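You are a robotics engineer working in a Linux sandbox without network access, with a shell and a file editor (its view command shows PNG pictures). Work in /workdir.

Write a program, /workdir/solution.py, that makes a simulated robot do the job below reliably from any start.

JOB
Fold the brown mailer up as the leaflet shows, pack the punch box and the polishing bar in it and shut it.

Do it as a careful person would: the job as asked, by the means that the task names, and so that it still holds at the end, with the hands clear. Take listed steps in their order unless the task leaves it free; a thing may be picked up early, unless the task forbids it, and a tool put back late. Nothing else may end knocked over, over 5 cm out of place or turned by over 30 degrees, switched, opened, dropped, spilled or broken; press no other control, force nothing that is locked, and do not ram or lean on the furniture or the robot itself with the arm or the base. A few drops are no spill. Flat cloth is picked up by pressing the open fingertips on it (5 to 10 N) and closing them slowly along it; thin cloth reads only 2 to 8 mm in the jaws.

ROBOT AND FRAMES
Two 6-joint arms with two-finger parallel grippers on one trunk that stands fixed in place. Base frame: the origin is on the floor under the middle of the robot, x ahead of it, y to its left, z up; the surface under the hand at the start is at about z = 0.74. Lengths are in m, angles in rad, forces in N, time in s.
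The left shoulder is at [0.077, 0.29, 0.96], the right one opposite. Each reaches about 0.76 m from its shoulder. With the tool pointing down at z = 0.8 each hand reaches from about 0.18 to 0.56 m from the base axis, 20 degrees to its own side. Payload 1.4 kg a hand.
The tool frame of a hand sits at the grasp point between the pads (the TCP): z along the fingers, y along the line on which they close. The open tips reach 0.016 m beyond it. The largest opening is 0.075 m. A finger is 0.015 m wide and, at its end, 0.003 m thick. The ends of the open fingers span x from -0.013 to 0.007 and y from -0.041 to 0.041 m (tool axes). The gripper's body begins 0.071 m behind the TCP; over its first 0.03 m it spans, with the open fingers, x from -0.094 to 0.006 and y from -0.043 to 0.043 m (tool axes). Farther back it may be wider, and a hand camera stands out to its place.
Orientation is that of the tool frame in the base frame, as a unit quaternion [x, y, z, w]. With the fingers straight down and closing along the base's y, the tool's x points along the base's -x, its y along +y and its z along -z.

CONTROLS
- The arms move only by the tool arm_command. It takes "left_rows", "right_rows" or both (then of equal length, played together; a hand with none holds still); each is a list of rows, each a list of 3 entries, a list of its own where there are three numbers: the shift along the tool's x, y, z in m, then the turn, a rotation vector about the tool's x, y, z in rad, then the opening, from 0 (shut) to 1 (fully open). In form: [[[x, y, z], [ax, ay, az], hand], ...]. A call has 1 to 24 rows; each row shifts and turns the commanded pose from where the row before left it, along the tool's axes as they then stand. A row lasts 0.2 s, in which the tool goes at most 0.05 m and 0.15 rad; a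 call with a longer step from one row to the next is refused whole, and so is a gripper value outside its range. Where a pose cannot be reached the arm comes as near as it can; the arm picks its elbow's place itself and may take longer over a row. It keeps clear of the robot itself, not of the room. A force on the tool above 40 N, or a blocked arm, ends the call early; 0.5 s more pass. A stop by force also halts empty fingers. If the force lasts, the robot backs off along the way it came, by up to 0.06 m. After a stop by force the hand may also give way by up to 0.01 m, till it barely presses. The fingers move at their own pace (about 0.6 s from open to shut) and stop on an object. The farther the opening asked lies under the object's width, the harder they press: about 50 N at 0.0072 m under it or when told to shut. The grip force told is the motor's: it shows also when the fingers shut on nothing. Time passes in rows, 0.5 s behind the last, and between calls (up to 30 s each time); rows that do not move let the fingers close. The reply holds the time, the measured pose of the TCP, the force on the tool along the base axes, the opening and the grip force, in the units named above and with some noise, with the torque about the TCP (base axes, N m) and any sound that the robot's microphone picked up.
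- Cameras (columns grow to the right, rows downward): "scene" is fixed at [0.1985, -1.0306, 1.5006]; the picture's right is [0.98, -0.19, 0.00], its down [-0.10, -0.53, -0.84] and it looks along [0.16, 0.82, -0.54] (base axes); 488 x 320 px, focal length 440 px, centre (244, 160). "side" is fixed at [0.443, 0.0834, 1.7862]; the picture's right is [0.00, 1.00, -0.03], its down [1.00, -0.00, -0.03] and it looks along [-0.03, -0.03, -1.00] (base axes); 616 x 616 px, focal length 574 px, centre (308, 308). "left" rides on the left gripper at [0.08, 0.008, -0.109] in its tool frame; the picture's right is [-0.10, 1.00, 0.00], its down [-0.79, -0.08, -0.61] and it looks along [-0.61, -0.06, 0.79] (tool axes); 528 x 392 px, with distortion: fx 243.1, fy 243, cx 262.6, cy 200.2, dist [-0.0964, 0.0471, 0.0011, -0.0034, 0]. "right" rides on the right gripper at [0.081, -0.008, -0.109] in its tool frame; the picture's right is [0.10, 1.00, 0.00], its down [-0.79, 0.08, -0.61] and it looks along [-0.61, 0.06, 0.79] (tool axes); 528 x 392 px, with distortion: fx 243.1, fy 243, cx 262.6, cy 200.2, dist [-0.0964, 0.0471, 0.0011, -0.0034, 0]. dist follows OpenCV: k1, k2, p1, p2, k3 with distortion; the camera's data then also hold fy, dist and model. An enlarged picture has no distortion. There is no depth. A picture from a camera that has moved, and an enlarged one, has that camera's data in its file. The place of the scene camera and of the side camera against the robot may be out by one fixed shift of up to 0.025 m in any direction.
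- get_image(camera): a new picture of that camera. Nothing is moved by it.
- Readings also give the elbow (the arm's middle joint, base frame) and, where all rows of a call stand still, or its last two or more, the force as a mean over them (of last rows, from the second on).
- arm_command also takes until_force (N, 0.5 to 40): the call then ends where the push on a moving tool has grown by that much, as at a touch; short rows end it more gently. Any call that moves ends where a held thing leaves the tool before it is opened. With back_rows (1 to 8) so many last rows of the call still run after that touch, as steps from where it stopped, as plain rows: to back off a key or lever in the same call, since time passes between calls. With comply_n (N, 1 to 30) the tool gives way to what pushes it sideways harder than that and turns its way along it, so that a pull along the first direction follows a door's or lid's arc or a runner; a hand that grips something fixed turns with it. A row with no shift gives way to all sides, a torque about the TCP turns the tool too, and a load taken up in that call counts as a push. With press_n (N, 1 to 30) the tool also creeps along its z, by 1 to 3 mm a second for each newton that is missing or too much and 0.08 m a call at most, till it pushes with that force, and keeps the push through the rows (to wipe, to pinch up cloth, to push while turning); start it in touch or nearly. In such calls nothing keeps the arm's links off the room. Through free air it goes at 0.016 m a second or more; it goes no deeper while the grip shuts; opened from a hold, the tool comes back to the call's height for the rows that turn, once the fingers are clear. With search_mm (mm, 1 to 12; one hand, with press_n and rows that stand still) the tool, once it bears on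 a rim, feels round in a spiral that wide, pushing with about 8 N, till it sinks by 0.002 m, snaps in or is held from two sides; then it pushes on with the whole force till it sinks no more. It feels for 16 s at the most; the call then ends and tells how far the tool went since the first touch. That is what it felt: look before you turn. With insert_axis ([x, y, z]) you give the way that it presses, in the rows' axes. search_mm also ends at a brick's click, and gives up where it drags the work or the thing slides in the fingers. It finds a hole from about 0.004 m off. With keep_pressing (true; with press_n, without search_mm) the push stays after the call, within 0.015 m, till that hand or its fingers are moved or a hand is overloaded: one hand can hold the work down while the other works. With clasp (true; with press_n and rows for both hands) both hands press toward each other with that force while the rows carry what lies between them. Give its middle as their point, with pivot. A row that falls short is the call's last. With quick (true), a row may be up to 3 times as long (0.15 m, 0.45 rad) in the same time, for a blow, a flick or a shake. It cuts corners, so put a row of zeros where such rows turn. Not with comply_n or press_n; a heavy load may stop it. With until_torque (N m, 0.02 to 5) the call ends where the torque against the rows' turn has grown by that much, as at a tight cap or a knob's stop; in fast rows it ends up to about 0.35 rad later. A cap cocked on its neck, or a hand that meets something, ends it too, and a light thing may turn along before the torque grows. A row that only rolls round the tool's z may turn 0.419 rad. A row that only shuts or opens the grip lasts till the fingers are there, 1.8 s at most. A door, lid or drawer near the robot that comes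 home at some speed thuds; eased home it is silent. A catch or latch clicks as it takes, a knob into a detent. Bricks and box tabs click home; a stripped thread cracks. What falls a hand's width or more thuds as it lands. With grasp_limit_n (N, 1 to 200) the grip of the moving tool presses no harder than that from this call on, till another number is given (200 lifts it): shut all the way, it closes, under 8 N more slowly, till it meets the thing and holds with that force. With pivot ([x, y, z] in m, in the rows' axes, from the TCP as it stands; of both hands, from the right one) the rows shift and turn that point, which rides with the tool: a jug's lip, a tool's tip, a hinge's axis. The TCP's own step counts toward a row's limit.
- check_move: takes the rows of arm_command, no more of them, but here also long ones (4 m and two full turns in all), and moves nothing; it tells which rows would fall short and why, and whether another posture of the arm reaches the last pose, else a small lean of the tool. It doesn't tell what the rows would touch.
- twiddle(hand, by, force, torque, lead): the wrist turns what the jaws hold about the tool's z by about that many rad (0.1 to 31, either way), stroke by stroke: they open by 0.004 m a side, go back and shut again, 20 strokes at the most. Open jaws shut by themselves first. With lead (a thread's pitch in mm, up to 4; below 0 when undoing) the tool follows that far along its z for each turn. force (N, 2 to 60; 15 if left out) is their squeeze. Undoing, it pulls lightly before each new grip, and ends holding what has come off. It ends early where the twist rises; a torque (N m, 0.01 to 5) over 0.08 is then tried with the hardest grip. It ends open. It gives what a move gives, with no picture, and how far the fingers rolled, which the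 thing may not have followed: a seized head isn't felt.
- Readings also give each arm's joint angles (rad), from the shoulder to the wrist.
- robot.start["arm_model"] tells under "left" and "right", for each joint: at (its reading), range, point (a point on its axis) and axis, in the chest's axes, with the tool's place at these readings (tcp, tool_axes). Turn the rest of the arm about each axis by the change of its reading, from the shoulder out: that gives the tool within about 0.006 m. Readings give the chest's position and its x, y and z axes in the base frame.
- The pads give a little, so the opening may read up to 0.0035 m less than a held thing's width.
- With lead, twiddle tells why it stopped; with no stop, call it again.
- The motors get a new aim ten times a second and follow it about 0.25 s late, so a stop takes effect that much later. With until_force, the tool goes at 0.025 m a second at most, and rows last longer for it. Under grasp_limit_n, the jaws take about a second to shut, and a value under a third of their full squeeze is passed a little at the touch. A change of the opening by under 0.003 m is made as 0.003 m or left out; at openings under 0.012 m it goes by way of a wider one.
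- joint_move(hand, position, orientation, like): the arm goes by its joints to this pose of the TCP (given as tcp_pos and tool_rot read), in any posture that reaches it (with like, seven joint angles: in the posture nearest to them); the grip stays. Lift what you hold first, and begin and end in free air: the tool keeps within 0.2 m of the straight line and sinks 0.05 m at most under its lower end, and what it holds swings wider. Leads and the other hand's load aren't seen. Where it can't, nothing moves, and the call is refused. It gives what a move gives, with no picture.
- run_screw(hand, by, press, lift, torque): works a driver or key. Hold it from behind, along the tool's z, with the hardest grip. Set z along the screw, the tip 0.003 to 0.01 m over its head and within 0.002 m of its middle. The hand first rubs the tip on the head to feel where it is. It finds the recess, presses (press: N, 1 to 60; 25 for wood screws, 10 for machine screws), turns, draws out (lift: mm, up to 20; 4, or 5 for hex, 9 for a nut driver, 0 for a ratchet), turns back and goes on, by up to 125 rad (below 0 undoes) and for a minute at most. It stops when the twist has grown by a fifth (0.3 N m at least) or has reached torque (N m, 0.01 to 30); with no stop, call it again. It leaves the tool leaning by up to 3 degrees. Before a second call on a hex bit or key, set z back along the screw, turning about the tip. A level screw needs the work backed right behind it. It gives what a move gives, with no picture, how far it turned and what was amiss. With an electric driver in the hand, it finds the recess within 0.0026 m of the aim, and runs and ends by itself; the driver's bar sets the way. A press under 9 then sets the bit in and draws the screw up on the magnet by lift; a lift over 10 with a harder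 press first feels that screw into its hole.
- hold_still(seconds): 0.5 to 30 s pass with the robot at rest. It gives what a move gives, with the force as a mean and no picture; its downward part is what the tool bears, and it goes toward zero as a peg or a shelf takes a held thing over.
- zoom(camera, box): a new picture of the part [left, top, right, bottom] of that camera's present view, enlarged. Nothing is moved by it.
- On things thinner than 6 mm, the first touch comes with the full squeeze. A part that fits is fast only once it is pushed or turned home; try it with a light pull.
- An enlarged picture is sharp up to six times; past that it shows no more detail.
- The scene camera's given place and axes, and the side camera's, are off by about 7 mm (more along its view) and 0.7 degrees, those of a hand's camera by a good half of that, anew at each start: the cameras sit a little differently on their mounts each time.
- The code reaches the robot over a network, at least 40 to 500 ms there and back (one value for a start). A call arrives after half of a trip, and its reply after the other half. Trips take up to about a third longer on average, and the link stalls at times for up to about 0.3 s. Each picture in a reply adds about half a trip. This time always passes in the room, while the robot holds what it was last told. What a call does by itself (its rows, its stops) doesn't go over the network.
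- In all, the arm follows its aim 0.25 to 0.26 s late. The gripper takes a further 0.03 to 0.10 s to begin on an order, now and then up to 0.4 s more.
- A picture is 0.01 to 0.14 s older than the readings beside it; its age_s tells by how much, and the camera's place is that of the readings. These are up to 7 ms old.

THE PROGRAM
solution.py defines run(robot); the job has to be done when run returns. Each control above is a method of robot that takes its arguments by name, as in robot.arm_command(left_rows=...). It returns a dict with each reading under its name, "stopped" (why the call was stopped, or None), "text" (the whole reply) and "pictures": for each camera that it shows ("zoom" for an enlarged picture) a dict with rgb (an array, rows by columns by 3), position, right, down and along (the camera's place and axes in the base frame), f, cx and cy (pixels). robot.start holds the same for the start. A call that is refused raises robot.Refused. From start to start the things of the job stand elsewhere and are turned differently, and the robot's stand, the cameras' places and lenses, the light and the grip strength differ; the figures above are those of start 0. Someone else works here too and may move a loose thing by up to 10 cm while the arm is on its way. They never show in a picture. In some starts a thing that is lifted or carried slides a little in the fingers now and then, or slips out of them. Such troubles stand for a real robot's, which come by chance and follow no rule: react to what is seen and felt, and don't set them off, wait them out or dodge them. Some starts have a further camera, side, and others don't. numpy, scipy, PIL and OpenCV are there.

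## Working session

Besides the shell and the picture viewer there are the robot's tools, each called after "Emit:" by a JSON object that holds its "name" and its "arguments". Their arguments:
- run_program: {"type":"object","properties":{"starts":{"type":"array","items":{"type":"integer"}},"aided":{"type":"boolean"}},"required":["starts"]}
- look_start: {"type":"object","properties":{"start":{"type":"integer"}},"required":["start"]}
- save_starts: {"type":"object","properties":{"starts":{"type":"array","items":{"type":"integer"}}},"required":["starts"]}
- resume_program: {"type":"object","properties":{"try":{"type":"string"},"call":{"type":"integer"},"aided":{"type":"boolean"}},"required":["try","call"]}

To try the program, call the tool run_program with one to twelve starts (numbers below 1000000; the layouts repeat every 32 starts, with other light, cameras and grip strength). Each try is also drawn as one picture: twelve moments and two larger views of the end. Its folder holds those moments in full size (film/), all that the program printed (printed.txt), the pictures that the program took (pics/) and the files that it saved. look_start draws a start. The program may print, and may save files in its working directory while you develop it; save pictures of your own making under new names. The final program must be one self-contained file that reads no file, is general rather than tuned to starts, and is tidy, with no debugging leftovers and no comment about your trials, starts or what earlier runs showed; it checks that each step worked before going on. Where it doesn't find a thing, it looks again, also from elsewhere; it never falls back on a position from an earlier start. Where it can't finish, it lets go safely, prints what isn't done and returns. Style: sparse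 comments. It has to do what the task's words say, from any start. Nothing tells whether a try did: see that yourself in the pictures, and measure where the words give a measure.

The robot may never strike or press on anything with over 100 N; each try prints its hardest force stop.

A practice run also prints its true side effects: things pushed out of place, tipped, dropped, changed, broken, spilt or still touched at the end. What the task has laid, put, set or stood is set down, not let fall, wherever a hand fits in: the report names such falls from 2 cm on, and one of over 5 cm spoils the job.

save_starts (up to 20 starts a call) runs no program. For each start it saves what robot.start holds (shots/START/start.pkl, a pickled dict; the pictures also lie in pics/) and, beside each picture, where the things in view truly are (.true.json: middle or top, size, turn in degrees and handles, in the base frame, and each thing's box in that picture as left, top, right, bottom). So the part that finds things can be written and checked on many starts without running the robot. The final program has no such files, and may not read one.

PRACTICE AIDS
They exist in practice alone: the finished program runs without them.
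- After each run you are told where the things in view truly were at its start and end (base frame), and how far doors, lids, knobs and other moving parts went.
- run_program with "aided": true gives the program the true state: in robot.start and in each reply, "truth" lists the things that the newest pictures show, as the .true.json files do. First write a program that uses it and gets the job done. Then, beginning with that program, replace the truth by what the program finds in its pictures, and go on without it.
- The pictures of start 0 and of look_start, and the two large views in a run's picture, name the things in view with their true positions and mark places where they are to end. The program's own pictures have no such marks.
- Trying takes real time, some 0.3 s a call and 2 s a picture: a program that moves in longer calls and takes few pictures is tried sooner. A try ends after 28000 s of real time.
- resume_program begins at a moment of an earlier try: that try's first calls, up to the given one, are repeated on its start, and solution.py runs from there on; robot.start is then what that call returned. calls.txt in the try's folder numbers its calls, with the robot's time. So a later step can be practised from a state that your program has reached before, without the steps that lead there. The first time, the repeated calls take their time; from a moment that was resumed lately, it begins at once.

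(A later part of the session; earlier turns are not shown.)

```bash
cd /workdir; sed -n 1,360p src/g_job.py
```

```text
# ---------------------------------------------------------------- the job

def lid_grip(m, force=ZERO):
    return m.grip('lid', 56, 150, 212, -1, force)


def across_wall(m, lean, tilt):
    """Tool axes with the jaws across a side wall; the tool leans in from the side and away from the robot."""
    down, back = m.dir(-sin(lean), 0, -cos(lean)), m.dir(0, 1, 0)
    return axes_of(down * sin(tilt) - back * cos(tilt), down * cos(tilt) + back * sin(tilt))


def jaw_on(point, normal, axes, opening, gap, push):
    """The finger that lies toward +opening touches a face at this point and pushes against its normal."""
    corner = axes[:, 0] * (1.5 - 5.5 * np.clip(axes[:, 0] @ normal / .08, -1, 1)) + opening * (gap / 2 + 3 * (opening @ normal < 0))
    return Way(point - corner / 1e3, axes, gap, -push * normal)


def vee(m, lid, tuck, tilt, force, gap=None, reach=32, lid_reach=None, out=0):
    """The jaws astride the corner of lid and tuck flap, one finger on the outside of each."""
    bent = m.to(lid=lid, tuck=tuck)
    across, down, aside = m.dir(0, cos(tilt), sin(tilt)), m.dir(0, sin(tilt), -cos(tilt)), m.dir(1, 0, 0)
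    axes = axes_of(down * sin(50) + aside * cos(50), down * cos(50) - aside * sin(50))
    if gap is None:
        point, normal = bent.at(25, 198 + reach, -1.5 - out, 'tuck'), bent.dir(0, 0, -1, 'lid')
        gap = (bent.at(0, 198, -1.5, 'lid') - point) @ normal / (across @ normal) * 1e3
    else:
        point = bent.at(25, 198 - lid_reach, -1.5, 'lid') - across * gap / 1e3
    return Way(point + across * gap / 2e3 - axes[:, 0] * .007, axes, gap, m.dir(0, -force[1], -force[0]))


def item_grip(pose, flip, lean, tilt):
    axes = about(UP, pose[2] + flip) @ about(AHEAD, tilt) @ about(LEFT, -lean) @ DOWN
    return Way(vec(*pose[:2], TABLE + .007 + .009 * abs(sin(tilt))) + axes[:, 2] * (.006, .006, 0), axes)


class Job(Scout):
    def __init__(self, robot):
        super().__init__(robot)
        self.held = self.lid_hand = None

    def home(self, x=.44, y=0, turn=0):
        """A pose with the front wall toward the robot."""
        return vec(x + max(0, self.edge - .38), y, turn - 90)

    def stations(self):
        """Poses with the lid toward the lid hand: to begin, to fold the front wall and to fold the back wall."""
        x, side = np.clip(self.edge + .13, .405, .455), self.lid_hand.side
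        return [vec(x, y * side, 90 + turn * side) for x, y, turn in ((x, -.02, -90), (x, -.1, -70), (min(x, .435), .04, -117))]

    # Small moves

    def press(self, hand, point, axes, force):
        tip = point + UP * HALF_CARD - tip_corner(axes, UP)
        self.travel(hand, Way(tip + UP * .035, axes, 0))
        hand.line(Way(tip + UP * .012))
        hand.line(Way(tip), Way(force=force), step=.006)
        self.go()

    def enter(self, hand, way, gap, offset):
        self.travel(hand, Way(way.tip + offset, way.axes, gap))
        hand.line(Way(way.tip), step=.015)

    def pinch(self, hand, way, gap, offset):
        self.enter(hand, way, gap, offset)
        hand.pause(5, gap=0)
        self.go()
        if not 1.2 < hand.opening < 7:
            raise Trouble(f'the {hand.name} hand missed the card')

    def sweep(self, hand, m, flap, contact, angle, end, radius, push, most):
        """Pushes a flap round its crease; the push follows what the flap turns out to need."""
        aside, last = 0, angle
        for _ in range(16):
            goal = min(end, max(angle + 17, 28))
            for step in np.linspace(last, goal, 2 + int(abs(goal - last) / 9))[1:]:
                bent = m.to(**{flap: step})
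                ahead, out = bent.dir(0, 0, 1, flap), bent.dir(flap != 'tuck', flap == 'tuck', 0, flap)
                force = ahead * push * np.interp(step, (0, 17, 32, 60), (0, 1, 1, .68)) + out * aside
                hand.line(replace(contact(step), force=force), step=.01)
            self.braced(hand)
            lag, slope = hand.lag(), hand.jacobian(hand.measured)
            angle, last = goal + np.degrees(np.arctan2(lag @ ahead, radius + lag @ out)), goal
            if angle > end - 5:
                return push * .68
            give = slope / STIFFNESS @ slope.T
            push = np.clip(push - np.clip(.7 * (lag @ ahead) / (ahead @ give @ ahead), -1.2, 1.5), .5, most)
            aside = np.clip(.7 * aside - .35 * (lag @ out) / (out @ give @ out), -1, 1)
        raise Trouble(f'the {flap} does not give')

    # Holding the mailer by its lid

    def hold_lid(self, hand, pose):
        """The hand takes the lid, unless it has it, and carries the mailer to the pose."""
        if self.holder is not hand:
            if self.holder:
                self.carry(self.home())
                self.let_go()
                self.look()
            self.held = self.mailer.of(hand)
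            way = lid_grip(self.held)
            self.pinch(hand, way, 34, -.07 * way.axes[:, 2])
            self.holder = hand
        self.carry(pose)

    def carry(self, pose):
        self.retire(self.other(self.holder))
        if self.holder.way.force.any():
            self.holder.line(lid_grip(self.held, -UP))
        self.holder.line(*[lid_grip(self.held.to(self.held.toward(pose, part))) for part in np.arange(1, 7) / 6], step=.015)
        self.go()
        self.held, self.mailer = self.held.to(pose), self.mailer.to(pose)

    def upright(self):
        """Raises back wall and lid into one upright plane and presses the mailer on the table."""
        m, lid, back = self.held, self.held['lid'], self.held.dir(0, 1, 0)
        if m['back'] < 85:
            self.holder.line(lid_grip(m.to(back=88, lid=lid + 7), -UP), lid_grip(m.to(back=92, lid=lid + 5), -4 * UP), step=.008)
        self.holder.line(Way(force=-11 * UP - back), lid_grip(m.to(back=92, lid=6), -11 * UP - 1.8 * back),
                         lid_grip(m.to(back=92, lid=-3), -11 * UP - 2.5 * back), step=.008)
        self.go()
        self.held, self.mailer = m.to(back=89, lid=8), self.mailer.to(back=89, lid=0)

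    def let_go(self):
        if self.holder:
            self.holder.withdraw(.08, 34)
            self.go()
            self.holder, self.mailer = None, self.mailer.to(lid=9)

    # Laying the blank out

    def lay_out(self):
        """Turns the blank's lid to the nearer side, with the items out of the way."""
        self.lid_hand = self.left if abs(wrap(self.mailer.pose[2])) < 90 else self.right
        self.clear_table()
        self.look()
        for _ in range(14):
            goal = self.stations()[0]
            if abs(wrap(goal[2] - self.mailer.pose[2])) < 7 and norm(self.mailer.to(goal).at(0, 20, 0) - self.mailer.at(0, 20, 0)) < .015:
                self.clear_table()
                return self.look()
            self.drag()
            self.look(moving=False)
        raise Trouble('the blank does not follow the fingers')

    def drag(self):
        """One stroke of two fingertips on the blank. It slips under them, so they go farther than it has to."""
        m, goal = self.mailer, self.stations()[0]
        middle, turn = m.at(0, 20, 0), wrap(goal[2] - m.pose[2])
        off = m.to(goal).at(0, 20, 0) - middle
        turn, off = np.clip(turn * 1.7 + np.clip(turn * 2, -12, 12), -80, 80), off * min(1.5, .1 / norm(off))

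        def stroke(hand, part, span):
            points = [middle + off * k + about(UP, turn * part * (k - .5)) @ LEFT * span * hand.side for k in np.linspace(0, 1, 16)]
            options = [[Way(point, hand.aim(*aim)) for point in points] for aim in ((45, 25), (30, 40), (75, 25), (80, 40))]
            return next((ways for ways in options if self.ease(hand, *ways[::5]) > .05), None)

        plans = ([stroke(hand, part, span) for hand in self.hands] for span in (.085, .07) for part in (1, .6, .2))
        strokes = next((plan for plan in plans if all(plan)), None)
        if strokes is None:
            raise Trouble('the blank is out of reach')
        for hand, ways in zip(self.hands, strokes):
            self.press(hand, ways[0].tip, ways[0].axes, -5 * UP)
        for hand, ways in zip(self.hands, strokes):
            offset = hand.way.tip - ways[0].tip
            hand.line(*[Way(b.tip + offset, force=2.2 * unit(b.tip - a.tip) - 5 * UP) for a, b in zip(ways, ways[1:])])
        self.go()
        for hand in self.hands:
            hand.shift(UP * .04)
            hand.pause(3, gap=OPEN)
        self.go()
        self.mailer = m.to(m.pose + (*off[:2] * .65, turn * .5))

    # Front and back wall

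    def crease_lid(self):
        """Bends the lid up a little, by pushing on the tuck flap's cut edge, so that fingers fit under it."""
        self.lay_out()
        hand, other = self.lid_hand, self.other(self.lid_hand)
        m = self.mailer.of(hand)
        self.press(other, m.at(0, 85, 0), other.aim(90, 30, 90), m.dir(0, 4, -17))

        def edge(lid, beyond=0, force=None):
            return Way(m.to(lid=lid).at(0, 249.5 + beyond, -1, 'tuck') + m.dir(0, .003, 0), force=force)

        start = max(0, m['lid'] - 1)
        self.travel(hand, Way(edge(start, 7).tip + UP * .035, hand.aim(90, 4, 90), 0))
        hand.line(edge(start, 7).shifted(UP * .012))
        hand.line(edge(start, 7).shifted(-.002 * UP), edge(start, -8).shifted(-.001 * UP), edge(start, 0, m.dir(0, -9, -2.5)), step=.004)
        self.go()
        for angles in ((2, 5, 8, 12), (16, 20, 25), (30, 36), (42, 48)):
            hand.line(*[edge(lid, 0, m.to(lid=lid).dir(0, -9, min(1.6, lid * .08), 'lid')) for lid in angles if lid > start], step=.008)
            self.go()
        hand.line(edge(35, 0, m.dir(0, -3, 0)), edge(25, 10, ZERO), edge(25, 30))
        self.go()
        other.shift(UP * .06)
        self.go()
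        self.mailer = m.to(lid=15)

    def fold_front(self):
        """One hand rocks the blank by its raised lid; the other takes the front wall and bends it well over."""
        hand, other = self.lid_hand, self.other(self.lid_hand)
        m = self.mailer.of(hand)
        _, bend, leave = self.stations()

        def grip(front, pose=None, lift=0, push=0, heading=100):
            return m.to(pose, lift=lift, front=front).grip('front', 30, -72, heading, 1, -push * UP)

        if m['front'] < 30:
            self.travel(hand, Way(m.at(0, 150, 25, 'lid'), hand.aim(70, 30), 0))
            hand.line(Way(m.at(0, 150, 4)), Way(force=-6 * UP), step=.006)
            self.go()
            self.mailer = m.to(rock=-m['lid'], lift=m['lid'])
            self.pinch(other, grip(30, lift=19, heading=110), 60, m.dir(0, -.06, 0))
            self.mailer = m
            hand.shift(UP * .07)
            self.retire(hand)
            other.line(grip(40, lift=8, heading=110), grip(50, push=5, heading=108), grip(60, push=5, heading=105), step=.01)
        else:
            way = grip(m['front'])
            self.retire(hand)
            self.pinch(other, way, 30, -.05 * way.axes[:, 2])
        first = max(60, m['front'])
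        other.line(*[grip(first + (90 - first) * k, m.toward(bend, k), push=3) for k in np.linspace(0, 1, 8)], step=.02)
        other.line(*[grip(front, bend, push=6) for front in (100, 110, 120, 128, 134, 138)], step=.01)
        self.wait(7)
        other.line(*[grip(front, bend, push=2) for front in (125, 110, 95, 80)])
        other.line(*[grip(80, m.to(bend).toward(leave, k), push=1) for k in np.arange(1, 10) / 9], step=.02)
        self.go()
        other.withdraw(.06, 22)
        self.go()
        self.mailer = m.to(leave, front=80)

    def fold_back(self):
        """One hand takes the tuck flap and swings the back wall over, then turns the front toward the robot."""
        hand, other = self.lid_hand, self.other(self.lid_hand)
        m = self.mailer.of(hand)
        self.press(other, m.of(other).at(130, 0, 0), other.aim(90, 55, 60), -11 * UP)

        def grip(back, lid, force=ZERO, pose=None):
            return m.to(pose, back=back, lid=lid, tuck=0).grip('tuck', -10, 215, -140, -1, force)

        way = Way(m.at(-10, 215, 0, 'tuck'), grip(max(30, m['back'] + m['lid']), 0).axes)
        self.pinch(hand, way, 45, m.dir(.03, .052, 0, 'tuck'))
        steps = zip((18, 25, 35, 45, 55, 65, 75, 85, 95, 105, 115, 122), (14, 16, 18, 18, 18, 18, 16, 16, 14, 14, 12, 12))
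        hand.line(*[grip(back, lid, m.to(back=back).dir(0, 0, 1.8, 'back')) for back, lid in steps if back > m['back']])
        hand.line(Way(force=m.dir(0, -1, -3.5)))
        self.go()
        self.mailer = m.to(back=115, lid=12)
        other.withdraw(.05)
        self.retire(other)
        hand.line(*[grip(back, lid, m.dir(0, -.5, -4.5)) for back, lid in ((128, 10), (134, 8), (140, 6), (144, 4))])
        self.wait(7)
        hand.line(*[grip(back, 12, UP * (82 - back) / 16) for back in (130, 115, 100, 90, 84)])
        self.go()
        hand.line(*[grip(84, 12, pose=m.toward(self.home(), k)) for k in np.arange(1, 10) / 9], step=.015)
        self.go()
        hand.withdraw(.06, 30)
        self.go()
        self.mailer = m.to(self.home(), back=77, lid=17)

    # Ears and side walls

    def open_ears(self, hand):
        return [ear for ear in ('front_ear', 'back_ear') if self.angle(hand, ear) < 78]

    def fold_ears(self, hand):
        """The other hand steadies the front wall while this one pushes the ears on its side well over."""
        other = self.other(hand)
        steady = self.mailer.of(other)

        def grip(front, push, pose=None):
            return steady.to(pose, front=front).grip('front', 38, -80, 122, 1, -push * UP)

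        way = grip(steady['front'], 0)
        self.pinch(other, way, 30, -.05 * way.axes[:, 2])
        off = steady.toward(self.home(), 1) - steady.pose
        pose = self.home() if norm(off[:2]) > .015 or abs(off[2]) > 6 else steady.pose
        other.line(*[grip(85, 1, steady.toward(pose, k)) for k in np.linspace(0, 1, 5)], grip(85, 7, pose), step=.015)
        self.go()
        self.mailer = steady.to(pose, front=85)
        if pose is not steady.pose:
            self.holder = other
            self.look()
            self.holder = None
        for ear in self.open_ears(hand):
            self.fold_ear(hand, ear)
        other.line(grip(steady['front'], 1, pose))
        other.withdraw(.07, 22)
        hand.shift(UP * .05)
        self.go()

    def fold_ear(self, hand, ear):
        m, front = self.mailer.of(hand), ear == 'front_ear'

        def contact(angle, push=0):
            bent = m.to(**{ear: angle})
            normal = bent.dir(0, 0, -1, ear)
            axes = hand.aim(np.interp(angle, (0, 90, 150), (65, 60, 72) if front else (80, 60, 58)), 52,
                            np.interp(angle, (90, 140), (90, 102)))
            height = -66 if front else np.interp(angle, (90, 146), (63, 56))
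            point = bent.at(np.interp(angle, (60, 140), (109, 105)), height, -1.5, ear)
            return Way(point - tip_corner(axes, normal), axes, 0, -push * normal)

        start = m[ear] - 22
        self.enter(hand, contact(start), 0, m.dir(.04, 0, .012))
        for angles in ((-5, 8, 20, 35), (50, 65, 80, 95), (110, 125, 137, 146)):
            hand.line(*[contact(angle, np.interp(angle - m[ear], (0, 17), (0, 2.7))) for angle in angles if angle > start], step=.008)
            self.go()
        self.wait(4)
        hand.line(*[contact(angle, np.interp(angle, (85, 150), (0, 2.7))) for angle in (135, 120, 105, 90, 75)], step=.015)
        hand.shift(m.dir(.045, 0, .03))
        self.go()
        self.mailer = m.to(**{ear: 90})

    def fold_side(self, hand):
        other, bare = self.other(hand), self.holder is not self.other(hand)
        self.hold_lid(other, self.home(turn=4 * other.side))
        if bare:
            self.look()
        m = self.mailer.of(hand)
        if m['outer'] + m['top'] + m['inner'] < 230:
            self.roll(hand, m)
        else:
            self.upright()
            self.travel(hand, Way(m.at(63, 0, 80), across_wall(m, 0, 36), 40))
        self.seat(hand, m)
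        self.mailer = self.mailer.of(hand).to(outer=90, top=85, inner=95)
        self.lock(hand, m)

    def roll(self, hand, m):
        """Gets a finger under the side's three panels, raises them and rolls them over the ears."""
        def contact(angles, v, lean, tilt, gap, push, reach=38):
            bent = m.to(**dict(zip(('outer', 'top', 'inner'), angles)))
            return jaw_on(bent.at(144.2 + reach, v, -1.5, 'inner'), bent.dir(0, 0, -1, 'inner'), across_wall(m, lean, tilt),
                          m.dir(-cos(lean), 0, sin(lean)), gap, push)

        self.holder.line(*[lid_grip(self.held.to(rock=rock)) for rock in (0, 8, 16)])
        self.go()
        self.mailer = m.to(rock=14)
        self.enter(hand, Way(m.at(190, 24, 6), across_wall(m, 55, 0)), 0, m.dir(.035, 0, 0))
        self.go()
        hand.line(contact((12, 1, 1), 22, 55, 0, 0, 1, 44), step=.008)
        self.holder.line(*[lid_grip(self.held.to(rock=rock)) for rock in (8, 0)])
        self.go()
        self.mailer = m
        self.upright()
        hand.line(*[contact((outer, 5, 4), v, lean, tilt, 0, 1.7) for outer, v, lean, tilt in (
            (25, 18, 55, 4), (40, 13, 55, 10), (55, 9, 52, 16), (70, 4, 48, 21), (88, 0, 45, 25))], step=.015)
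        self.go()
        hand.line(*[contact((90, 8, 6), 0, lean, 27, gap, 2) for lean, gap in zip((44, 43, 42, 41, 40, 40), range(10, 70, 10))])
        self.go()
        for steps in (((92, 25, 10, 40, 29, 62), (92, 45, 12, 38, 32, 64), (92, 65, 14, 35, 35, 66), (92, 80, 16, 32, 38, 66)),
                      ((91, 88, 22, 24, 39, 56), (91, 90, 35, 16, 39, 47), (91, 90, 48, 10, 39, 38))):
            hand.line(*[contact(step[:3], 0, *step[3:], 3.5, 36) for step in steps], step=.012)
            self.squeeze()

    def seat(self, hand, m):
        """Squeezes inner and outer wall together, low down, and pulls the inner wall's tab toward its slot."""
        def astride(width, height, push=0, gap=None):
```

```bash
cd /workdir; sed -n 361,712p src/g_job.py
```

```text
            return Way(m.at(79.5 - width / 2, 0, height), across_wall(m, 0, 36), gap, push * m.dir(0, .28, -1))

        hand.line(astride(33, 29, 2, 33), astride(25, 25, 1, 25), Way())
        self.squeeze()
        for height in (22, 18, 15):
            hand.line(astride(20, height + 1, gap=0), astride(12, height))
            hand.pause(6)
            self.squeeze(grasp_limit_n=32)
            narrow = hand.opening < 11
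            hand.line(astride(10, 22, gap=20), Way(), Way(), astride(10, 17), Way())
            self.squeeze(grasp_limit_n=200)
            if narrow:
                break
        hand.pause(5, gap=8.3)
        self.squeeze()
        hand.line(astride(10, 14, 24), Way(), Way(), Way(force=ZERO))
        clicked = self.squeeze()
        hand.pause(2, gap=30)
        hand.withdraw(.07)
        self.go()
        return clicked

    def lock(self, hand, m):
        axes = across_wall(m, 0, 34)
        tip = m.at(72, -6, 61) - tip_corner(axes, UP)
        self.travel(hand, Way(tip + UP * .03, axes, 0))
        hand.line(Way(tip + UP * .012))
        hand.line(Way(tip), Way(force=m.dir(0, 6, -25)), Way(), step=.006)
        hand.shift(UP * .04)
        return self.go()

    # The items

    def grips(self, hand, pose, leans, tilts):
        """The ways (flip, lean, tilt) to take an item at this pose, the best first."""
        def worth(option):
            way = item_grip(pose, *option)
            ease = self.ease(hand, way, way.shifted(UP * .07), way.shifted(-.07 * way.axes[:, 2]))
            return ease if ease < .02 else min(ease, .2) + 1 - .008 * abs(option[2] - tilts[0]) - .002 * abs(option[1] - leans[0])

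        rated = [(worth(option), option) for option in itertools.product((0, 180), leans, tilts)]
        return [option for value, option in sorted(rated, reverse=True) if value > .02]

    def packing_grips(self, hand, pose):
        return self.grips(hand, pose, (35, 31), np.array([-6, 0, -11]) * hand.side)

    def pick(self, hand, name, option):
        """Looks at an item from just over it, takes it and lifts it. Tells whether it was there."""
        pose = self.items[name]
        way = item_grip(pose, *option)
        self.travel(hand, Way(way.tip - .07 * way.axes[:, 2], way.axes, OPEN))
        hand.pause(2)
        self.go()
        seen, score = find_item(self.picture(hand.name), name, pose[:2], (.03, .03))
        seen[2] = pose[2] + wrap(seen[2] - pose[2], 180)
        way = item_grip(seen, *option)
        if score > .45 and abs(seen[2] - pose[2]) < 15 and self.ease(hand, way, way.shifted(-.03 * way.axes[:, 2])) > -.01:
            hand.line(Way(way.tip - .03 * way.axes[:, 2], way.axes, 56), way, step=.012)
            hand.pause(5, gap=0)
            self.go(grasp_limit_n=30)
            if 30 < hand.opening < 43:
                axes, middle, half = item_box(name, seen)
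                places = middle + np.linspace(-1, 1, 5)[:, None] * axes[:, 0] * (half[0] - .012)
                hand.load = np.c_[(places - way.tip) @ way.axes + TCP_TO_TIP, np.full(5, .02)]
                del self.items[name]
                hand.shift(UP * .03, step=.015)
                self.go()
                return True
            hand.withdraw(.06, 60)
            self.go(grasp_limit_n=200)
        self.retire(hand)
        self.locate(name)
        return False

    def set_down(self, hand, way):
        hand.line(way, Way(force=-3 * UP), Way(), step=.005)
        self.go()
        if hand.opening < 12:
            raise Trouble('an item slipped out of the fingers')
        hand.pause(3, gap=44, force=ZERO)
        hand.load = hand.load[:0]
        self.go(grasp_limit_n=200)

    def needed(self):
        """Boxes round the table space that the mailer and the hands will sweep."""
        start, bend, leave = self.stations()
        boxes, last = [], self.mailer.to(front=self.mailer['front'])
        for goal, creases in (start, {}), (bend, {'front': 90}), (leave, {}), (self.home(), {'back': 90}):
            moved = [last.to(last.toward(goal, part), **creases) for part in np.linspace(0, 1, 7)]
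            boxes += [box for mailer in moved for box in mailer.boxes()]
            last = moved[-1]
        zones = [(self.lid_hand, start, (35, -170), (40, 75)), (self.lid_hand, start, (-10, 255), (40, 30)),
                 (self.lid_hand, leave, (85, 255), (105, 50))] + [(hand, self.home(), (245, 88), (67, 62)) for hand in self.hands]
        for hand, pose, middle, half in zones:
            m = flat_blank(pose).of(hand)
            boxes.append((m.axes[0], m.at(*middle, 0), vec(*half, 20) / 1e3))
        return boxes

    def spare(self, name, poses, boxes):
        """How far an item at each of the poses is from the boxes."""
        rim = vec(*[(x, y, -.8) for x in np.linspace(-1, 1, 5) for y in (-1, 1)]) * ITEM_HALF[name]
        rims = np.array([middle + rim @ axes.T for axes, middle, _ in (item_box(name, pose) for pose in poses)])
        return np.min([box_distance(rims, boxes[k:k + 40]).min(1) for k in range(0, len(boxes), 40)], 0)

    def parking(self, hand, name, boxes, least):
        """A grip, a pose clear of the boxes from which the item can be packed, and the waypoint that lays it there."""
        low, high = (self.edge - .008, .15), (self.leaflet(), self.widths[hand] - .003)
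        poses = vec(*itertools.product(np.arange(.225, .7, .015), np.arange(.2, .48, .015), range(-90, 90, 30)))
        extent = np.abs(np.stack([cos(poses[:, 2]), sin(poses[:, 2])], 1))
        extent = extent * ITEM_HALF[name][0] + extent[:, ::-1] * ITEM_HALF[name][1]
        poses = poses[((poses[:, :2] - extent > low) & (poses[:, :2] + extent < high)).all(1)] * (1, hand.side, 1)
        spare = self.spare(name, poses, boxes)
        order = np.argsort(.04 * norm(poses[:, :2] - self.items[name][:2]) - np.minimum(spare, .03))
        options = self.grips(hand, self.items[name], (20, 5, 32, 42), (0, -7, 7, -14, 14))
        for goal in poses[order[spare[order] > least][:200]]:
            if len(self.packing_grips(hand, goal)) > 2:
                for (flip, lean, tilt), turn in itertools.product(options[:12], (0, 180)):
                    way = item_grip(goal, turn, lean, tilt / 2)
                    if self.ease(hand, way, way.shifted(UP * .05)) > .03:
                        return (flip, lean, tilt), goal, way

    def park(self, hand, name, boxes):
        """Moves an item that is too near the boxes, or that cannot be packed from where it lies."""
        if name not in self.items:
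            self.locate(name)
        for _ in range(4):
            pose = self.items[name]
            spare = self.spare(name, [pose], boxes)[0] if self.packing_grips(hand, pose) else -1
            if spare > .008 or not (plan := self.parking(hand, name, boxes, spare + .005)):
                return
            option, goal, way = plan
            if self.pick(hand, name, option):
                self.travel(hand, replace(way, gap=0).shifted(UP * .03))
                hand.line(way.shifted(UP * .01))
                self.set_down(hand, way)
                self.items[name] = goal
                hand.shift(UP * .05)
                self.go()

    def clear_table(self):
        for hand, name in zip(self.hands, ITEM_HALF):
            self.park(hand, name, self.needed())

    def pack(self, hand, name, level):
        other = self.other(hand)
        self.hold_lid(other, self.home(.42, .04 * other.side, -19 * other.side))
        self.upright()
        self.look()
        for _ in range(4):
            self.park(hand, name, self.mailer.boxes())
            options = self.packing_grips(hand, self.items[name])
            if options and self.pick(hand, name, options[0]):
                break
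        else:
            raise Trouble(f'the {name} cannot be taken')
        m = self.mailer.of(hand)

        def over(v, height, tilt):
            axes = about(UP, m.pose[2] + 90 + 3 * hand.side) @ about(LEFT, -tilt) @ hand.aim(90, 35)
            return Way(m.at(-3.5, v, height + 8.5), axes)

        way_in = [over(-60, 110, 14), over(-10, 85, 14), over(3, 55, 12), over(5, level + 14, 8)]
        self.travel(hand, replace(way_in[0], gap=0).shifted(m.dir(.13, -.02, .02)))
        hand.line(way_in[0])
        hand.line(*way_in[1:], step=.013)
        self.set_down(hand, over(5, level, 6.5))
        hand.line(*way_in[::-1], step=.015)
        self.go()

    def packed(self, name):
        return name not in self.items and any(tinted_area(view, name, self.mailer) > 2e-4 for view in self.views)

    # Wings, tuck flap and lid

    def fold_wing(self, hand):
        """Pushes the wing on the hand's side round, then squeezes it against the lid."""
        m = self.mailer.of(hand)
        axes = axes_of(m.dir(cos(72), -sin(72), 0, 'lid'), m.dir(-sin(72), -cos(72), 0, 'lid'))

        def contact(angle, gap=None, push=0):
            bent = m.to(wing=angle)
            return jaw_on(bent.at(98, np.interp(angle, (100, 150), (158, 150)), -1.5, 'wing'), bent.dir(0, 0, -1, 'wing'), axes,
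                          m.dir(0, 0, 1, 'lid'), np.interp(angle, (30, 90), (0, 44)) if gap is None else gap, push)

        start = m['wing'] - 22
        self.enter(hand, contact(start), contact(start).gap, m.dir(.04, 0, -.012))
        push = self.sweep(hand, m, 'wing', contact, start, 105, .031, 3.3, 6)
        hand.line(contact(118, 39, push * .7), contact(130, 33, push * .3), contact(142, 26), contact(152, 20), contact(163, 14), step=.01)
        self.braced(hand)
        self.wait(3)
        hand.line(contact(140, 30), contact(120, 40), contact(100, 46), contact(75, 46), step=.015)
        hand.shift(m.dir(.06, 0, .01))
        self.go()
        self.mailer = m.to(wing=91)

    def offer_lid(self):
        if self.holder is not self.left or norm(self.held.pose - self.home(.425, 0, 7)):
            self.hold_lid(self.left, self.home(.425, 0, 7))
            self.upright()
            self.look()

    def fold_first_wing(self):
        self.offer_lid()
        self.fold_wing(self.right)

    def pinch_tuck(self, hand, v):
        way = self.mailer.of(hand).grip('tuck', 18, v, -135, -1)
        self.pinch(hand, way, 30, -.06 * way.axes[:, 2])

    def fold_tuck(self):
        """Bends the tuck flap in a pinch, then pushes it farther with the upper finger."""
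        self.offer_lid()
        hand, m = self.right, self.mailer.of(self.right)
        self.pinch_tuck(hand, 230)
        hand.line(*[m.to(tuck=tuck).grip('tuck', 18, 230, -135, -1) for tuck in np.linspace(m['tuck'], 72, 6)], step=.012)
        self.go()
        axes, normal = hand.way.axes, m.to(tuck=72).dir(0, 0, 1, 'tuck')

        def contact(angle, gap=32, push=0):
            bent = m.to(tuck=angle)
            return Way(bent.at(20, 236, -1.5, 'tuck') + normal * gap / 2e3, axes, gap, bent.dir(0, 0, push, 'tuck'))

        hand.line(contact(72, 16, 1.5), contact(70, 32, 2), Way(), step=.006)
        self.braced(hand)
        self.sweep(hand, m, 'tuck', contact, 70, 124, .036, 6.2, 9)
        self.wait(2)
        hand.line(contact(105, 32, 2), contact(85, 32, 1), contact(60, 32), step=.012)
        self.braced(hand)
        hand.withdraw(.05)
        self.go()
        self.mailer = m.to(tuck=73)

    def fold_last_wing(self):
        """With a bent wing the lid offers no hold, so the other hand holds the tuck flap."""
        hand, other = self.hands
        self.pinch_tuck(other, 220)
        other.line(Way(force=-7 * UP))
        self.go()
        mailer = self.mailer
        self.let_go()
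        self.mailer = mailer
        self.fold_wing(hand)
        other.withdraw(.05, 34)
        self.go()
        self.mailer = self.mailer.to(lid=8)

    def shut(self):
        """One hand squeezes the tuck flap in and carries the lid down; the other presses it home."""
        hand, other = self.hands
        m = self.mailer.of(hand)
        lid, tuck = m['lid'], m['tuck']
        self.retire(other)
        start = vee(m, lid, tuck, lid - 25, (0, 0), 62, lid_reach=39)
        self.enter(hand, start, 62, m.dir(.025, 0, .025))
        hand.line(vee(m, lid + 6, tuck + 12, lid - 23, (1.2, 0), 58, lid_reach=38),
                  vee(m, lid + 12, 95, lid - 21, (2, 0), 52, lid_reach=37), step=.006)
        self.go()
        hand.line(vee(m, lid + 14, 104, lid - 19, (2.3, 0), reach=36), vee(m, lid + 15, 112, lid - 17, (2.3, 0), reach=35),
                  vee(m, lid + 17, 119, lid - 13, (2.3, 0), reach=34), Way(), step=.006)
        self.go()
        for angle, tilt, force in ((40, 12, (2.8, .4)), (48, 20, (2.8, .3)), (56, 26, (2.8, .2)), (62, 28, (3, .2)), (68, 28, (3.5, .2))):
            hand.line(vee(m, angle, 119, tilt, force), step=.006)
        self.go()
        self.mailer = m = m.of(other).to(lid=70, tuck=115)
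        axes = other.aim(80, 42)

        def on_lid(angle, push=0):
            return Way(m.to(lid=angle).at(42, 178, -1.5, 'lid') - tip_corner(axes, UP), axes, 0, -push * UP)

        self.travel(other, on_lid(60).shifted(m.dir(.05, 0, .05)))
        other.line(on_lid(62).shifted(UP * .01))
        other.line(on_lid(70), on_lid(72, 2.5), step=.006)
        self.go()
        hand.withdraw(.08, 46)
        self.go()
        other.line(on_lid(82, 4), on_lid(91, 5), on_lid(91, 9), step=.006)
        self.wait(20)
        other.shift(UP * .06)
        self.go()
        self.mailer = m.to(lid=91, tuck=90)

    # The whole

    def recover(self):
        """Takes both hands off whatever they touch."""
        self.holder = None
        for hand in self.hands:
            hand.cancel()
            gripping = hand.opening > hand.way.gap + 1
            hand.line(Way(gap=min(OPEN, hand.opening + 22) if gripping else None, force=ZERO))
            hand.pause(2)
            for way in (-.05 * hand.way.axes[:, 2], UP * .04):
                if self.ease(hand, hand.way.shifted(way)) > 0:
                    hand.shift(way)
            hand.load = hand.load[:0]
        self.go(grasp_limit_n=200)

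    def angle(self, hand, panel):
        return self.mailer.of(hand)[panel]

    def stages(self):
        """The job in the leaflet's order: (goal, action, the panels that it moves, the test that it is done)."""
        def ends(hand, *panels):
            return [panel + hand.name[0].upper() for panel in panels]

        yield 'raise the lid', self.crease_lid, ['lid'], lambda: self.mailer['lid'] > 10
        yield 'fold the front wall', self.fold_front, ['front', 'lid'], lambda: self.mailer['front'] > 75
        yield 'fold the back wall', self.fold_back, ['back', 'lid'], lambda: self.mailer['back'] > 70
        for hand in self.hands:
            yield (f'fold the {hand.name} ears', partial(self.fold_ears, hand), ends(hand, 'front_ear', 'back_ear') + ['back'],
                   lambda hand=hand: not self.open_ears(hand))
        for hand in self.right, self.left:
            yield (f'lock the {hand.name} side wall', partial(self.fold_side, hand), ends(hand, 'outer', 'top', 'inner'),
                   lambda hand=hand: self.angle(hand, 'outer') > 85 and self.angle(hand, 'top') > 80)
        for hand, name, level in (self.left, 'punch box', 0), (self.right, 'polishing bar', 17):
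            yield f'pack the {name}', partial(self.pack, hand, name, level), ['floor'], partial(self.packed, name)
        yield 'fold the right wing', self.fold_first_wing, ['wingR'], lambda: self.mailer['wingR'] > 83
        yield 'fold the tuck flap', self.fold_tuck, ['tuck'], lambda: self.mailer['tuck'] > 63
        yield 'fold the left wing', self.fold_last_wing, ['wingL', 'lid'], lambda: self.mailer['wingL'] > 83
        yield 'shut the lid', self.shut, ['lid', 'tuck'], lambda: self.mailer['lid'] > 87

    def achieve(self, goal, act, worked=None, done=None):
        """Repeats an action till it has run through and, where there is a test, a look shows that it has worked."""
        for _ in range(4):
            try:
                act()
                if not done:
                    return True
            except Trouble as trouble:
                print(f'{goal}: {trouble}')
                self.recover()
            if done:
                self.look(worked)
                if done():
                    return True
        return False

    def work(self):
        stages = [('find the blank and the items', self.survey), *self.stages()]
        try:
            while stages and self.achieve(*stages[0]):
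                del stages[0]
        except Trouble as trouble:
            print(trouble)
        if stages:
            print('not done:', ', '.join(stage[0] for stage in stages))
            self.recover()
        self.retire(*self.hands)


def run(robot):
    Job(robot).work()
```

```bash
cd /workdir; cat off.py dry.py ed.py mk.sh last.sh; ls dev runs | tail -30; ls runs/062_*
```

```text
import glob,pickle,time,sys
for f in sorted(glob.glob('src/[a-g]*.py')): exec(compile(open(f).read(),f,'exec'))
np.set_printoptions(precision=2,suppress=True,linewidth=220)
def truepose(T):
    T={t['name']:t for t in T}; m=T['brown mailer']; src=[(0,0)];dst=[m['centre'][:2]]
    ref={'back wall':(0,77.2),'front wall':(0,-76.8),'lid':(0,152.4),'tuck flap':(0,224)}
    for n,s in(('left',-1),('right',1)):
        for k,v in{'back ear':(95.5,75.5),'front ear':(95.5,-75.5),'inner wall':(172.9,0),'outer wall':(108,0),'wall top':(140.8,0),'lid wing':(88.3,152.3)}.items(): ref[n+' '+k]=(s*v[0],v[1])
    for k,v in ref.items():
        if 'brown mailer '+k in T: src.append(vec(*v)/1e3); dst.append(T['brown mailer '+k]['centre'][:2])
    src=np.array(src);dst=np.array(dst)
    return least_squares(lambda x:np.r_[((src@about(UP,x[2])[:2,:2].T+x[:2])-dst).ravel(),.0004*(x[2]-m['yaw'])],[*m['centre'][:2],m['yaw']]).x
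def draw(view,M,k=1,base=128):
    im=cv2.resize(np.clip(view.rgb[...,::-1]*base,0,255).astype('u1'),None,fx=k,fy=k,interpolation=cv2.INTER_CUBIC)
    panel,P,out,al=shown_edges(view,M)
    if len(P):
        _,off,c,noise=measure_edges(view,P,out,al,.003)
        for (u,v),ok in zip((view.project(P)+.5)*k,(c>.1)&(np.abs(off/noise)<1.5)): cv2.circle(im,(int(u),int(v)),1,(0,255,0) if ok else(0,0,255),-1)
    return im
def sheet(ims,cols,w=400,f='pics/a.png'):
    ims=[cv2.resize(i,(w,int(i.shape[0]*w/i.shape[1])),interpolation=cv2.INTER_AREA) for i in ims]; rows=[]
    for k in range(0,len(ims),cols):
        r=ims[k:k+cols]; h=max(i.shape[0] for i in r); r=np.hstack([np.pad(i,((0,h-i.shape[0]),(0,0),(0,0))) for i in r]); rows.append(np.pad(r,((0,0),(0,cols*w-r.shape[1]),(0,0))))
    cv2.imwrite(f,np.vstack(rows))
class Replay:
    def __init__(s,L): s.start=L['start']
    def get_image(s,camera): return dict(pictures=s.e['pics'])
    zoom=lambda s,camera,box:dict(pictures=s.e['pics'])
def replay(r,e):
    r.robot.e=e
    for h in r.hands: h.measured,h.opening=e['q'][h.name]
    c=e['a']['camera']; e['pics'][c]=e['pics'].get('zoom',e['pics'].get(c)); return r.picture(c)
"""Kinematic dry run of src: dry.py start[:edge] ...   (env V=1 verbose)"""
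exec(open('off.py').read())
import os,json,io,contextlib,traceback
from scipy.spatial import cKDTree
STIFF0=STIFFNESS.copy()
def shell(x,y,z,d=9):
    g=np.stack(np.meshgrid(*[np.linspace(a,b,max(2,int((b-a)/d)+1)) for a,b in(x,y,z)],indexing='ij'),-1)
    m=np.ones(g.shape[:3],bool); m[1:-1,1:-1,1:-1]=False; return g[m]
FIN=[]
for z in np.arange(16,-59,-4.):
    x0=np.interp(-z,(-16,10,30,45,50),(-4,-27,-44,-69,-90)); t=np.interp(-z,(-16,10,30,48),(3,6,13.5,20))
    for x in np.linspace(x0,7,int((7-x0)/7)+2): FIN+=[(x,0,z),(x,t*(1 if x>-30 else .6),z)]
FIN=np.array(FIN)
RIGID=np.vstack([shell((-94,7),(-42,42),(-101,-60),12),[(-43+30*np.cos(a),30*np.sin(a),z) for a in np.arange(0,6.28,.45) for z in range(-200,-100,14)],shell((0,70),(-10,10),(-128,-116),12),shell((66,106),(-26,26),(-138,-106),12)])
def cloud(side,q,gap):
    p,R,(S,E,J,W,n)=forward(side,q); f=FIN+[0,gap/2,0]; X=np.vstack([f,f*[1,-1,1],RIGID])/1e3
    k=np.cross(unit(W-J),n); E=E+.057*np.cross(unit(J-E),n)
    return p+X@R.T,X[:,2],np.array([[*(a+(c-a)*t),r] for a,c,r,m in((W+.04*k,W+.088*k,.04,3),(W,J,.032,3),(J,E,.046,12)) for t in np.linspace(0,1,m)])
def apart2(a,aa,c,ca):
    ta,tc=cKDTree(a),cKDTree(c)
    return min(ta.query(c,distance_upper_bound=.06)[0].min(),(ta.query(ca[:,:3])[0]-ca[:,3]).min(),(tc.query(aa[:,:3])[0]-aa[:,3]).min(),(np.linalg.norm(aa[:,None,:3]-ca[:,:3],axis=2)-aa[:,3:]-ca[:,3]).min()-.015)
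def truth(n):
    T={}
    for f in glob.glob(f'shots/{n}/pics/*.true.json'):
        d=json.load(open(f))
        for t in (d if isinstance(d,list) else d['things']): T[t['name']]=t
    return T
def where(depth=2):
    return '<'.join(f'{f.name}:{f.lineno}' for f in traceback.extract_stack()[::-1] if 'g_job' in f.filename and f.name not in('achieve','work','run','<lambda>'))
class Mock:
    def __init__(s,n,check=True):
        s.start=pickle.load(open(f'shots/{n}/start.pkl','rb')); s.r={k:v for k,v in s.start.items() if k!='pictures'}; s.r['stopped']=None; s.t=s.n=0; s.notes=[]; s.check=check
        s.low={}; s.P={h:(vec(*s.r[h+'_tcp_pos']),Rotation.from_quat(s.r[h+'_tool_rot']).as_matrix()) for h in('left','right')}
    def arm_command(s,**a):
        bad={}; w=where(); n=len(a.get('left_rows') or a.get('right_rows')); s.n+=1; job=s.job
        def note(k,d,lim):
            if d<lim: bad[k]=min(bad.get(k,9),d)
        for i in range(n):
            for h in job.hands:
                if h.name+'_rows' not in a: continue
                d,t,g=a[h.name+'_rows'][i]; assert np.linalg.norm(d)<=.05 and np.linalg.norm(t)<=.15 and 0<=g<=1
                p,R=s.P[h.name]; s.P[h.name]=p,R=p+R@d,R@rot(t); s.r[h.name+'_tcp_pos']=p; s.r[h.name+'_tool_rot']=Rotation.from_matrix(R).as_quat()
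                s.r[h.name+'_opening']=max(g*.075,.036 if len(h.load) or w.startswith('pick') else .002 if w.startswith('pinch') else 0)
            if not s.check: continue
            Q=[inverse(h.side,*s.P[h.name]) for h in job.hands]
            C=[cloud(h.side,q,s.r[h.name+'_opening']*1e3) for h,q in zip(job.hands,Q)]; note('HANDS',apart2(C[0][0],C[0][2],C[1][0],C[1][2]),.008)
            for h,q,(X,z,arm) in zip(job.hands,Q,C):
                if h.name+'_rows' not in a: continue
                note(h.name[0]+' joint',min(joint_room(q),q[2]-ELBOW_BEND-.1),.04); note(h.name[0]+' PLATE',box_distance(X,FIXTURES[1:2]).min(),.008); note(h.name[0]+' LEAFLET',box_distance(X,job.room()[-3:]).min(),.0)
                note(h.name[0]+' table',X[z<-.012,2].min()-.74,.004)
                for k,p in job.items.items():
                    if not w.startswith(('pick','set_down','park')): note(h.name[0]+' ITEM '+k,box_distance(X,[item_box(k,p)]).min(),.01)
                if 'pick' not in w and 'park' not in w: s.low.setdefault(w.split('<')[-1].split(':')[0],[]).append(X[X[:,2]<.766,:2])
        s.t+=.7+.2*n
        if bad: s.notes.append(f'{w}: '+', '.join(f'{k} {v*1e3:.0f}' for k,v in bad.items()))
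        return dict(s.r)
    def hold_still(s,seconds): s.t+=seconds; return dict(s.r)
class Dry(Job):
    def survey(s):
        s.retire(*s.hands); s.mailer=flat_blank(truepose(list(s.T.values()))); s.edge=s.EDGE; s.widths={s.left:s.W[0]+.004,s.right:s.W[1]+.004}
        s.items={k:vec(*s.T[k]['centre'][:2],s.T[k]['yaw']) for k in ITEM_HALF if s.ITEMS}
    def picture(s,camera,points=None): s.pics+=1
    def recover(s): raise
    def locate(s,name,views=()): pass
    def packed(s,name): return name not in s.items
    def achieve(s,*a):
        try: return Job.achieve(s,*a)
        except Trouble as e: s.failed=e; raise RuntimeError
    def parking(s,hand,name,boxes,least):
        p=Job.parking(s,hand,name,boxes,least); s.robot.notes.append(f'park {name[:3]} {least*1e3-5:.0f}->'+(f'{p[1]} {s.spare(name,[p[1]],boxes)[0]*1e3:.0f}' if p else 'NONE')); return p
def track(views,mailer,worked): return mailer
def find_item(view,name,*a,**k): return JOB.items[name].copy(),1
EDGES=pickle.load(open('edges.pkl','rb'))
def dry(n,edge=None,check=True,cls=Dry):
    global JOB
    STIFFNESS[:]=STIFF0*1e5
    m=Mock(n,check); JOB=m.job=j=cls(m); j.T=truth(n); j.EDGE=edge or round(EDGES[n][0]-.004,2); j.W=EDGES[n][1:]; j.pics=0; j.ITEMS=True; t0=time.time()
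    try:
        with contextlib.redirect_stdout(io.StringIO()): j.work()
        m.result='ok'
    except RuntimeError: e=j.failed; m.result=f'FAIL {e} '+'<'.join(f'{f.name}:{f.lineno}' for f in traceback.extract_tb(e.__traceback__)[::-1] if 'g_job' in f.filename and f.name not in('achieve','work'))
    print(n,j.EDGE,m.result,m.n,'calls',round(m.t),'s',j.pics,'pics','cpu',round(time.time()-t0))
    for x in m.notes: print('   ',x)
    return m
if __name__=='__main__':
    for a in sys.argv[1:]: dry(int(a.split(':')[0]),float(a.split(':')[1]) if ':' in a else None,'Q' not in os.environ)
def sub(f,a,b):
    import glob
    f=glob.glob(f'/workdir/src/{f}*.py')[0] if len(f)==1 else f
    s=open(f).read(); assert s.count(a)==1,(f,a,s.count(a)); open(f,'w').write(s.replace(a,b))
def between(f,a,b,new):
    import glob
    f=glob.glob(f'/workdir/src/{f}*.py')[0] if len(f)==1 else f
    s=open(f).read(); assert s.count(a)==1,(f,a,s.count(a)); i=s.index(a); j=s.index(b,i+1) if b else len(s); open(f,'w').write(s[:i]+new+s[j:])
#!/bin/bash
# mk.sh [-r run call] files...
cd /workdir; RES="RESUME={}"
if [ "$1" = -r ]; then RES=$(python3 - "$2" "$3" <<'P'
import sys,glob,pickle
L=pickle.load(open(glob.glob(f'runs/{sys.argv[1]}*/log.pkl')[0],'rb')); e=[e for e in L if e['state']['n']==int(sys.argv[2])][-1]
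pickle.dump(e,open('resume.pkl','wb'))
print(f"class _R(dict):\n    def get(s,k,d): return pickle.loads({pickle.dumps(e['state'])!r})\nRESUME=_R()")
P
); shift 3; else rm -f resume.pkl; fi
(cat dev/base.py dev/kin.py dev/model.py dev/arm.py dev/cal15.py; echo "$RES"; cat dev/rig.py dev/aid.py "$@") > solution.py
R=$(ls -d /workdir/runs/* | tail -1); echo $R; date +%T; cut -c1-${1:-220} $R/printed.txt
038_start15
039_start15
040_start15
041_start15
042_start15
043_start15
044_start15
045_start15
046_start15
047_start15
048_start15
049_start15
050_start15
051_start15
052_start15
053_start15
054_start15
055_start15
056_start15
057_start15
058_start15
059_start15
060_start15
061_start15
062_start1
062_start12
062_start20
062_start23
062_start3
062_start6
runs/062_start1:
calls.txt
film
film.png
log.pkl
pics
printed.txt
solution.py

runs/062_start12:
calls.txt
film
film.png
log.pkl
pics
printed.txt
solution.py

runs/062_start20:
calls.txt
film
film.png
log.pkl
pics
printed.txt
solution.py

runs/062_start23:
calls.txt
film
film.png
log.pkl
pics
printed.txt
solution.py

runs/062_start3:
calls.txt
film
film.png
log.pkl
pics
printed.txt
solution.py

runs/062_start6:
calls.txt
film
film.png
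log.pkl
pics
printed.txt
solution.py
```

```bash
cd /workdir; python3 - <<'P'
import json,glob
f=sorted(glob.glob('shots/15/pics/*side*.true.json'))[0]
d=json.load(open(f)); d=d if isinstance(d,list) else d['things']
for t in d[:6]: print(t)
print([t['name'] for t in d])
P
cat old/dev/aid.py 2>/dev/null || cat dev/aid.py; ls dev old/dev; head -5 runs/062_start1/calls.txt | cut -c1-250; cat mont.py; du -sh runs; df -h /workdir | tail -1
```

```text
{'name': 'brown mailer', 'centre': [0.432, 0.01, 0.741], 'size': [0.156, 0.095, 0.003], 'yaw': -82.0, 'tilt': 0, 'foot_top_z': [0.74, 0.743], 'box': [238, 285, 309, 379]}
{'name': 'punch box', 'centre': [0.43, 0.319, 0.748], 'size': [0.105, 0.036, 0.017], 'yaw': -140.0, 'tilt': 0, 'foot_top_z': [0.74, 0.757], 'box': [293, 157, 352, 196]}
{'name': 'brown mailer inside', 'top': [0.436, 0.011, 0.743], 'size': [0.112, 0.068], 'yaw': -82.0}
{'name': 'polishing bar', 'centre': [0.533, -0.288, 0.748], 'size': [0.095, 0.036, 0.017], 'yaw': -51.0, 'tilt': 0, 'foot_top_z': [0.74, 0.757], 'box': [257, 492, 302, 561]}
{'name': 'brown mailer left front ear', 'centre': [0.343, 0.093, 0.741], 'handles': [[0.345, 0.109, 0.741]], 'moves': 'turns', 'axis': [0.99, 0.15, 0.0], 'pivot': [0.344, 0.073, 0.741], 'now': -0.0, 'shut_open': [90.0, 0.0], 'box': [222, 261, 256, 286]}
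{'name': 'brown mailer left outer wall', 'centre': [0.416, 0.117, 0.741], 'moves': 'turns', 'axis': [0.99, 0.15, 0.0], 'pivot': [0.421, 0.087, 0.741], 'now': -0.0, 'shut_open': [90.0, 0.0], 'box': [254, 254, 314, 292]}
['brown mailer', 'punch box', 'brown mailer inside', 'polishing bar', 'brown mailer left front ear', 'brown mailer left outer wall', 'brown mailer left wall top', 'brown mailer left inner wall', 'brown mailer front wall', 'brown mailer left back ear', 'brown mailer right front ear', 'brown mailer back wall', 'brown mailer right outer wall', 'brown mailer left lid wing', 'brown mailer right wall top', 'brown mailer right back ear']
LONG={'front':'front wall','back':'back wall','lid':'lid','tuck':'tuck flap'}
for n_,w_ in(('L','left'),('R','right')): LONG.update({k+n_:w_+' '+v for k,v in dict(fear='front ear',bear='back ear',outer='outer wall',top='wall top',inner='inner wall',wing='lid wing').items()})
class Box:
    """The mailer as the hand h sees it: w runs toward that hand's side, v toward the lid, in mm and degrees."""
    def __init__(s,h,pose,a,rock=0,lift=0):
        s.h,s.pose,s.a,s.m=h,tuple(pose),a,-SIDE[h]
        Rs,ts=place((*pose[:2],np.radians(pose[2])),np.radians([a[k] for k in HINGES]))
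        o=ts[0]+Rs[0]@A(0,.0475,0); r=rv(-Rs[0][:,0]*np.radians(rock)); s.Rs,s.ts=r@Rs,o+(ts-o)@r.T+UP*lift/1e3
    def name(s,k): return k if k in PANELS else k+s.h[0].upper()
    def __getitem__(s,k): return s.a[s.name(k)]
    def to(s,pose=None,rock=0,lift=0,h=None,**a): return Box(h or s.h,pose or s.pose,{**s.a,**{s.name(k):v for k,v in a.items()}},rock,lift)
    def D(s,w,v,z,k='floor'): return s.Rs[NAMES.index(s.name(k))]@A(s.m*w,v,z)
    def P(s,w,v,z,k='floor'): return s.ts[NAMES.index(s.name(k))]+s.D(w,v,z,k)/1e3
    def grip(s,k,w,v,d,cam,g=None,F=None):
        z=s.D(cos(d),sin(d),0,k); x=cam*s.D(sin(d),-cos(d),0,k)
        return W(s.P(w,v,0,k),np.stack([x,np.cross(z,x),z],1),g,F,s.hint())
    def hint(s): return {**s.a,'pose':s.pose}
def aim(h,az,lean,roll=0): m=-SIDE[h]; return Rz(m*az)@Ry(-lean)@DOWN@Rz(m*roll)
def seen(b,h):
    t=b.truth['brown mailer']; return Box(h,(*t['centre'][:2],t['yaw']),{k:b.truth[v]['now'] if v in b.truth else 0 for k,v in LONG.items()})
def show(b,tag,*hs):
    N=seen(b,R_); t=b.truth['brown mailer']; x=f"#{b.n} {tag} box {t['centre'][0]*1e3:.0f},{t['centre'][1]*1e3:.0f},{t['yaw']:.0f}"+(f" tilt{t['tilt']} z{t['centre'][2]*1e3-741:.0f}" if t['tilt'] else '')
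    last=getattr(b,'shown',{}); x+=' '+' '.join(f"{k}={v:.0f}" for k,v in N.a.items() if abs(v-last.get(k,0))>1.5); b.shown={k:v if abs(v-last.get(k,0))>1.5 else last.get(k,0) for k,v in N.a.items()}
    R=Rz(t['yaw'])
    for h in hs: x+=f" |{h[0]} {((b.tip(h)[0]-N.ts[0])@R*1e3).round(0)} e{((b.tip(h)[0]-b.nom[h][0])@R*1e3).round(0)} F{(b.force(h)@R).round(1)} o{b.r[h+'_opening']*1e3:.0f}"
    print(re.sub(' +',' ',x.replace('. ',' ').replace('.]',']')).replace('[ ','['))
def run(robot):
    b=Rig(robot)
    try: main(b)
    except RuntimeError as e:
        if DRY: raise
        print('ERR',e)
    finally: b.save()
def hcam(b,h):
    c=Cam(b.log[0]['pics'][h] if b.log[0]['pics'] and h in b.log[0]['pics'] else b.pic(h)); c.p,c.R=true_cam(h,CAL[h],ik(h,*b.pose(h))); return c
def soft(b,f,*a,**k):
    try: return f(*a,**k)
    except RuntimeError as e:
        if 'STOP' not in str(e): raise
        print(e)
DRY=False
dev:

old/dev:
aid.py
arm.py
base.py
box.py
cal15.py
calfit.py
kin.py
kin_head.py
lib.py
m.py
model.py
rig.py
steps.py
tb.py
x_cal.py
1 2.4 s arm_command
2 2.6 s get_image
3 2.8 s get_image
4 3.4 s zoom
5 3.6 s zoom
import sys,cv2,numpy as np,glob
# mont.py cols width files...
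c=int(sys.argv[1]); w=int(sys.argv[2]); fs=sys.argv[3:]
ims=[cv2.imread(f) for f in fs]; ims=[cv2.resize(i,(w,int(i.shape[0]*w/i.shape[1])),interpolation=cv2.INTER_AREA if w<i.shape[1] else cv2.INTER_CUBIC) for i in ims]
for i,f in zip(ims,fs): cv2.putText(i,f.split('/')[-1][:-4],(3,16),0,.55,(0,0,255),2)
rows=[]
for k in range(0,len(ims),c):
    r=ims[k:k+c]; h=max(i.shape[0] for i in r)
    r=[np.pad(i,((0,h-i.shape[0]),(0,0),(0,0))) for i in r]; r=np.hstack(r); rows.append(np.pad(r,((0,0),(0,c*w-r.shape[1]),(0,0))))
cv2.imwrite('/workdir/pics/a.png',np.vstack(rows))
783M	runs
/dev/vda        252G  2.4G   79G   3% /
```

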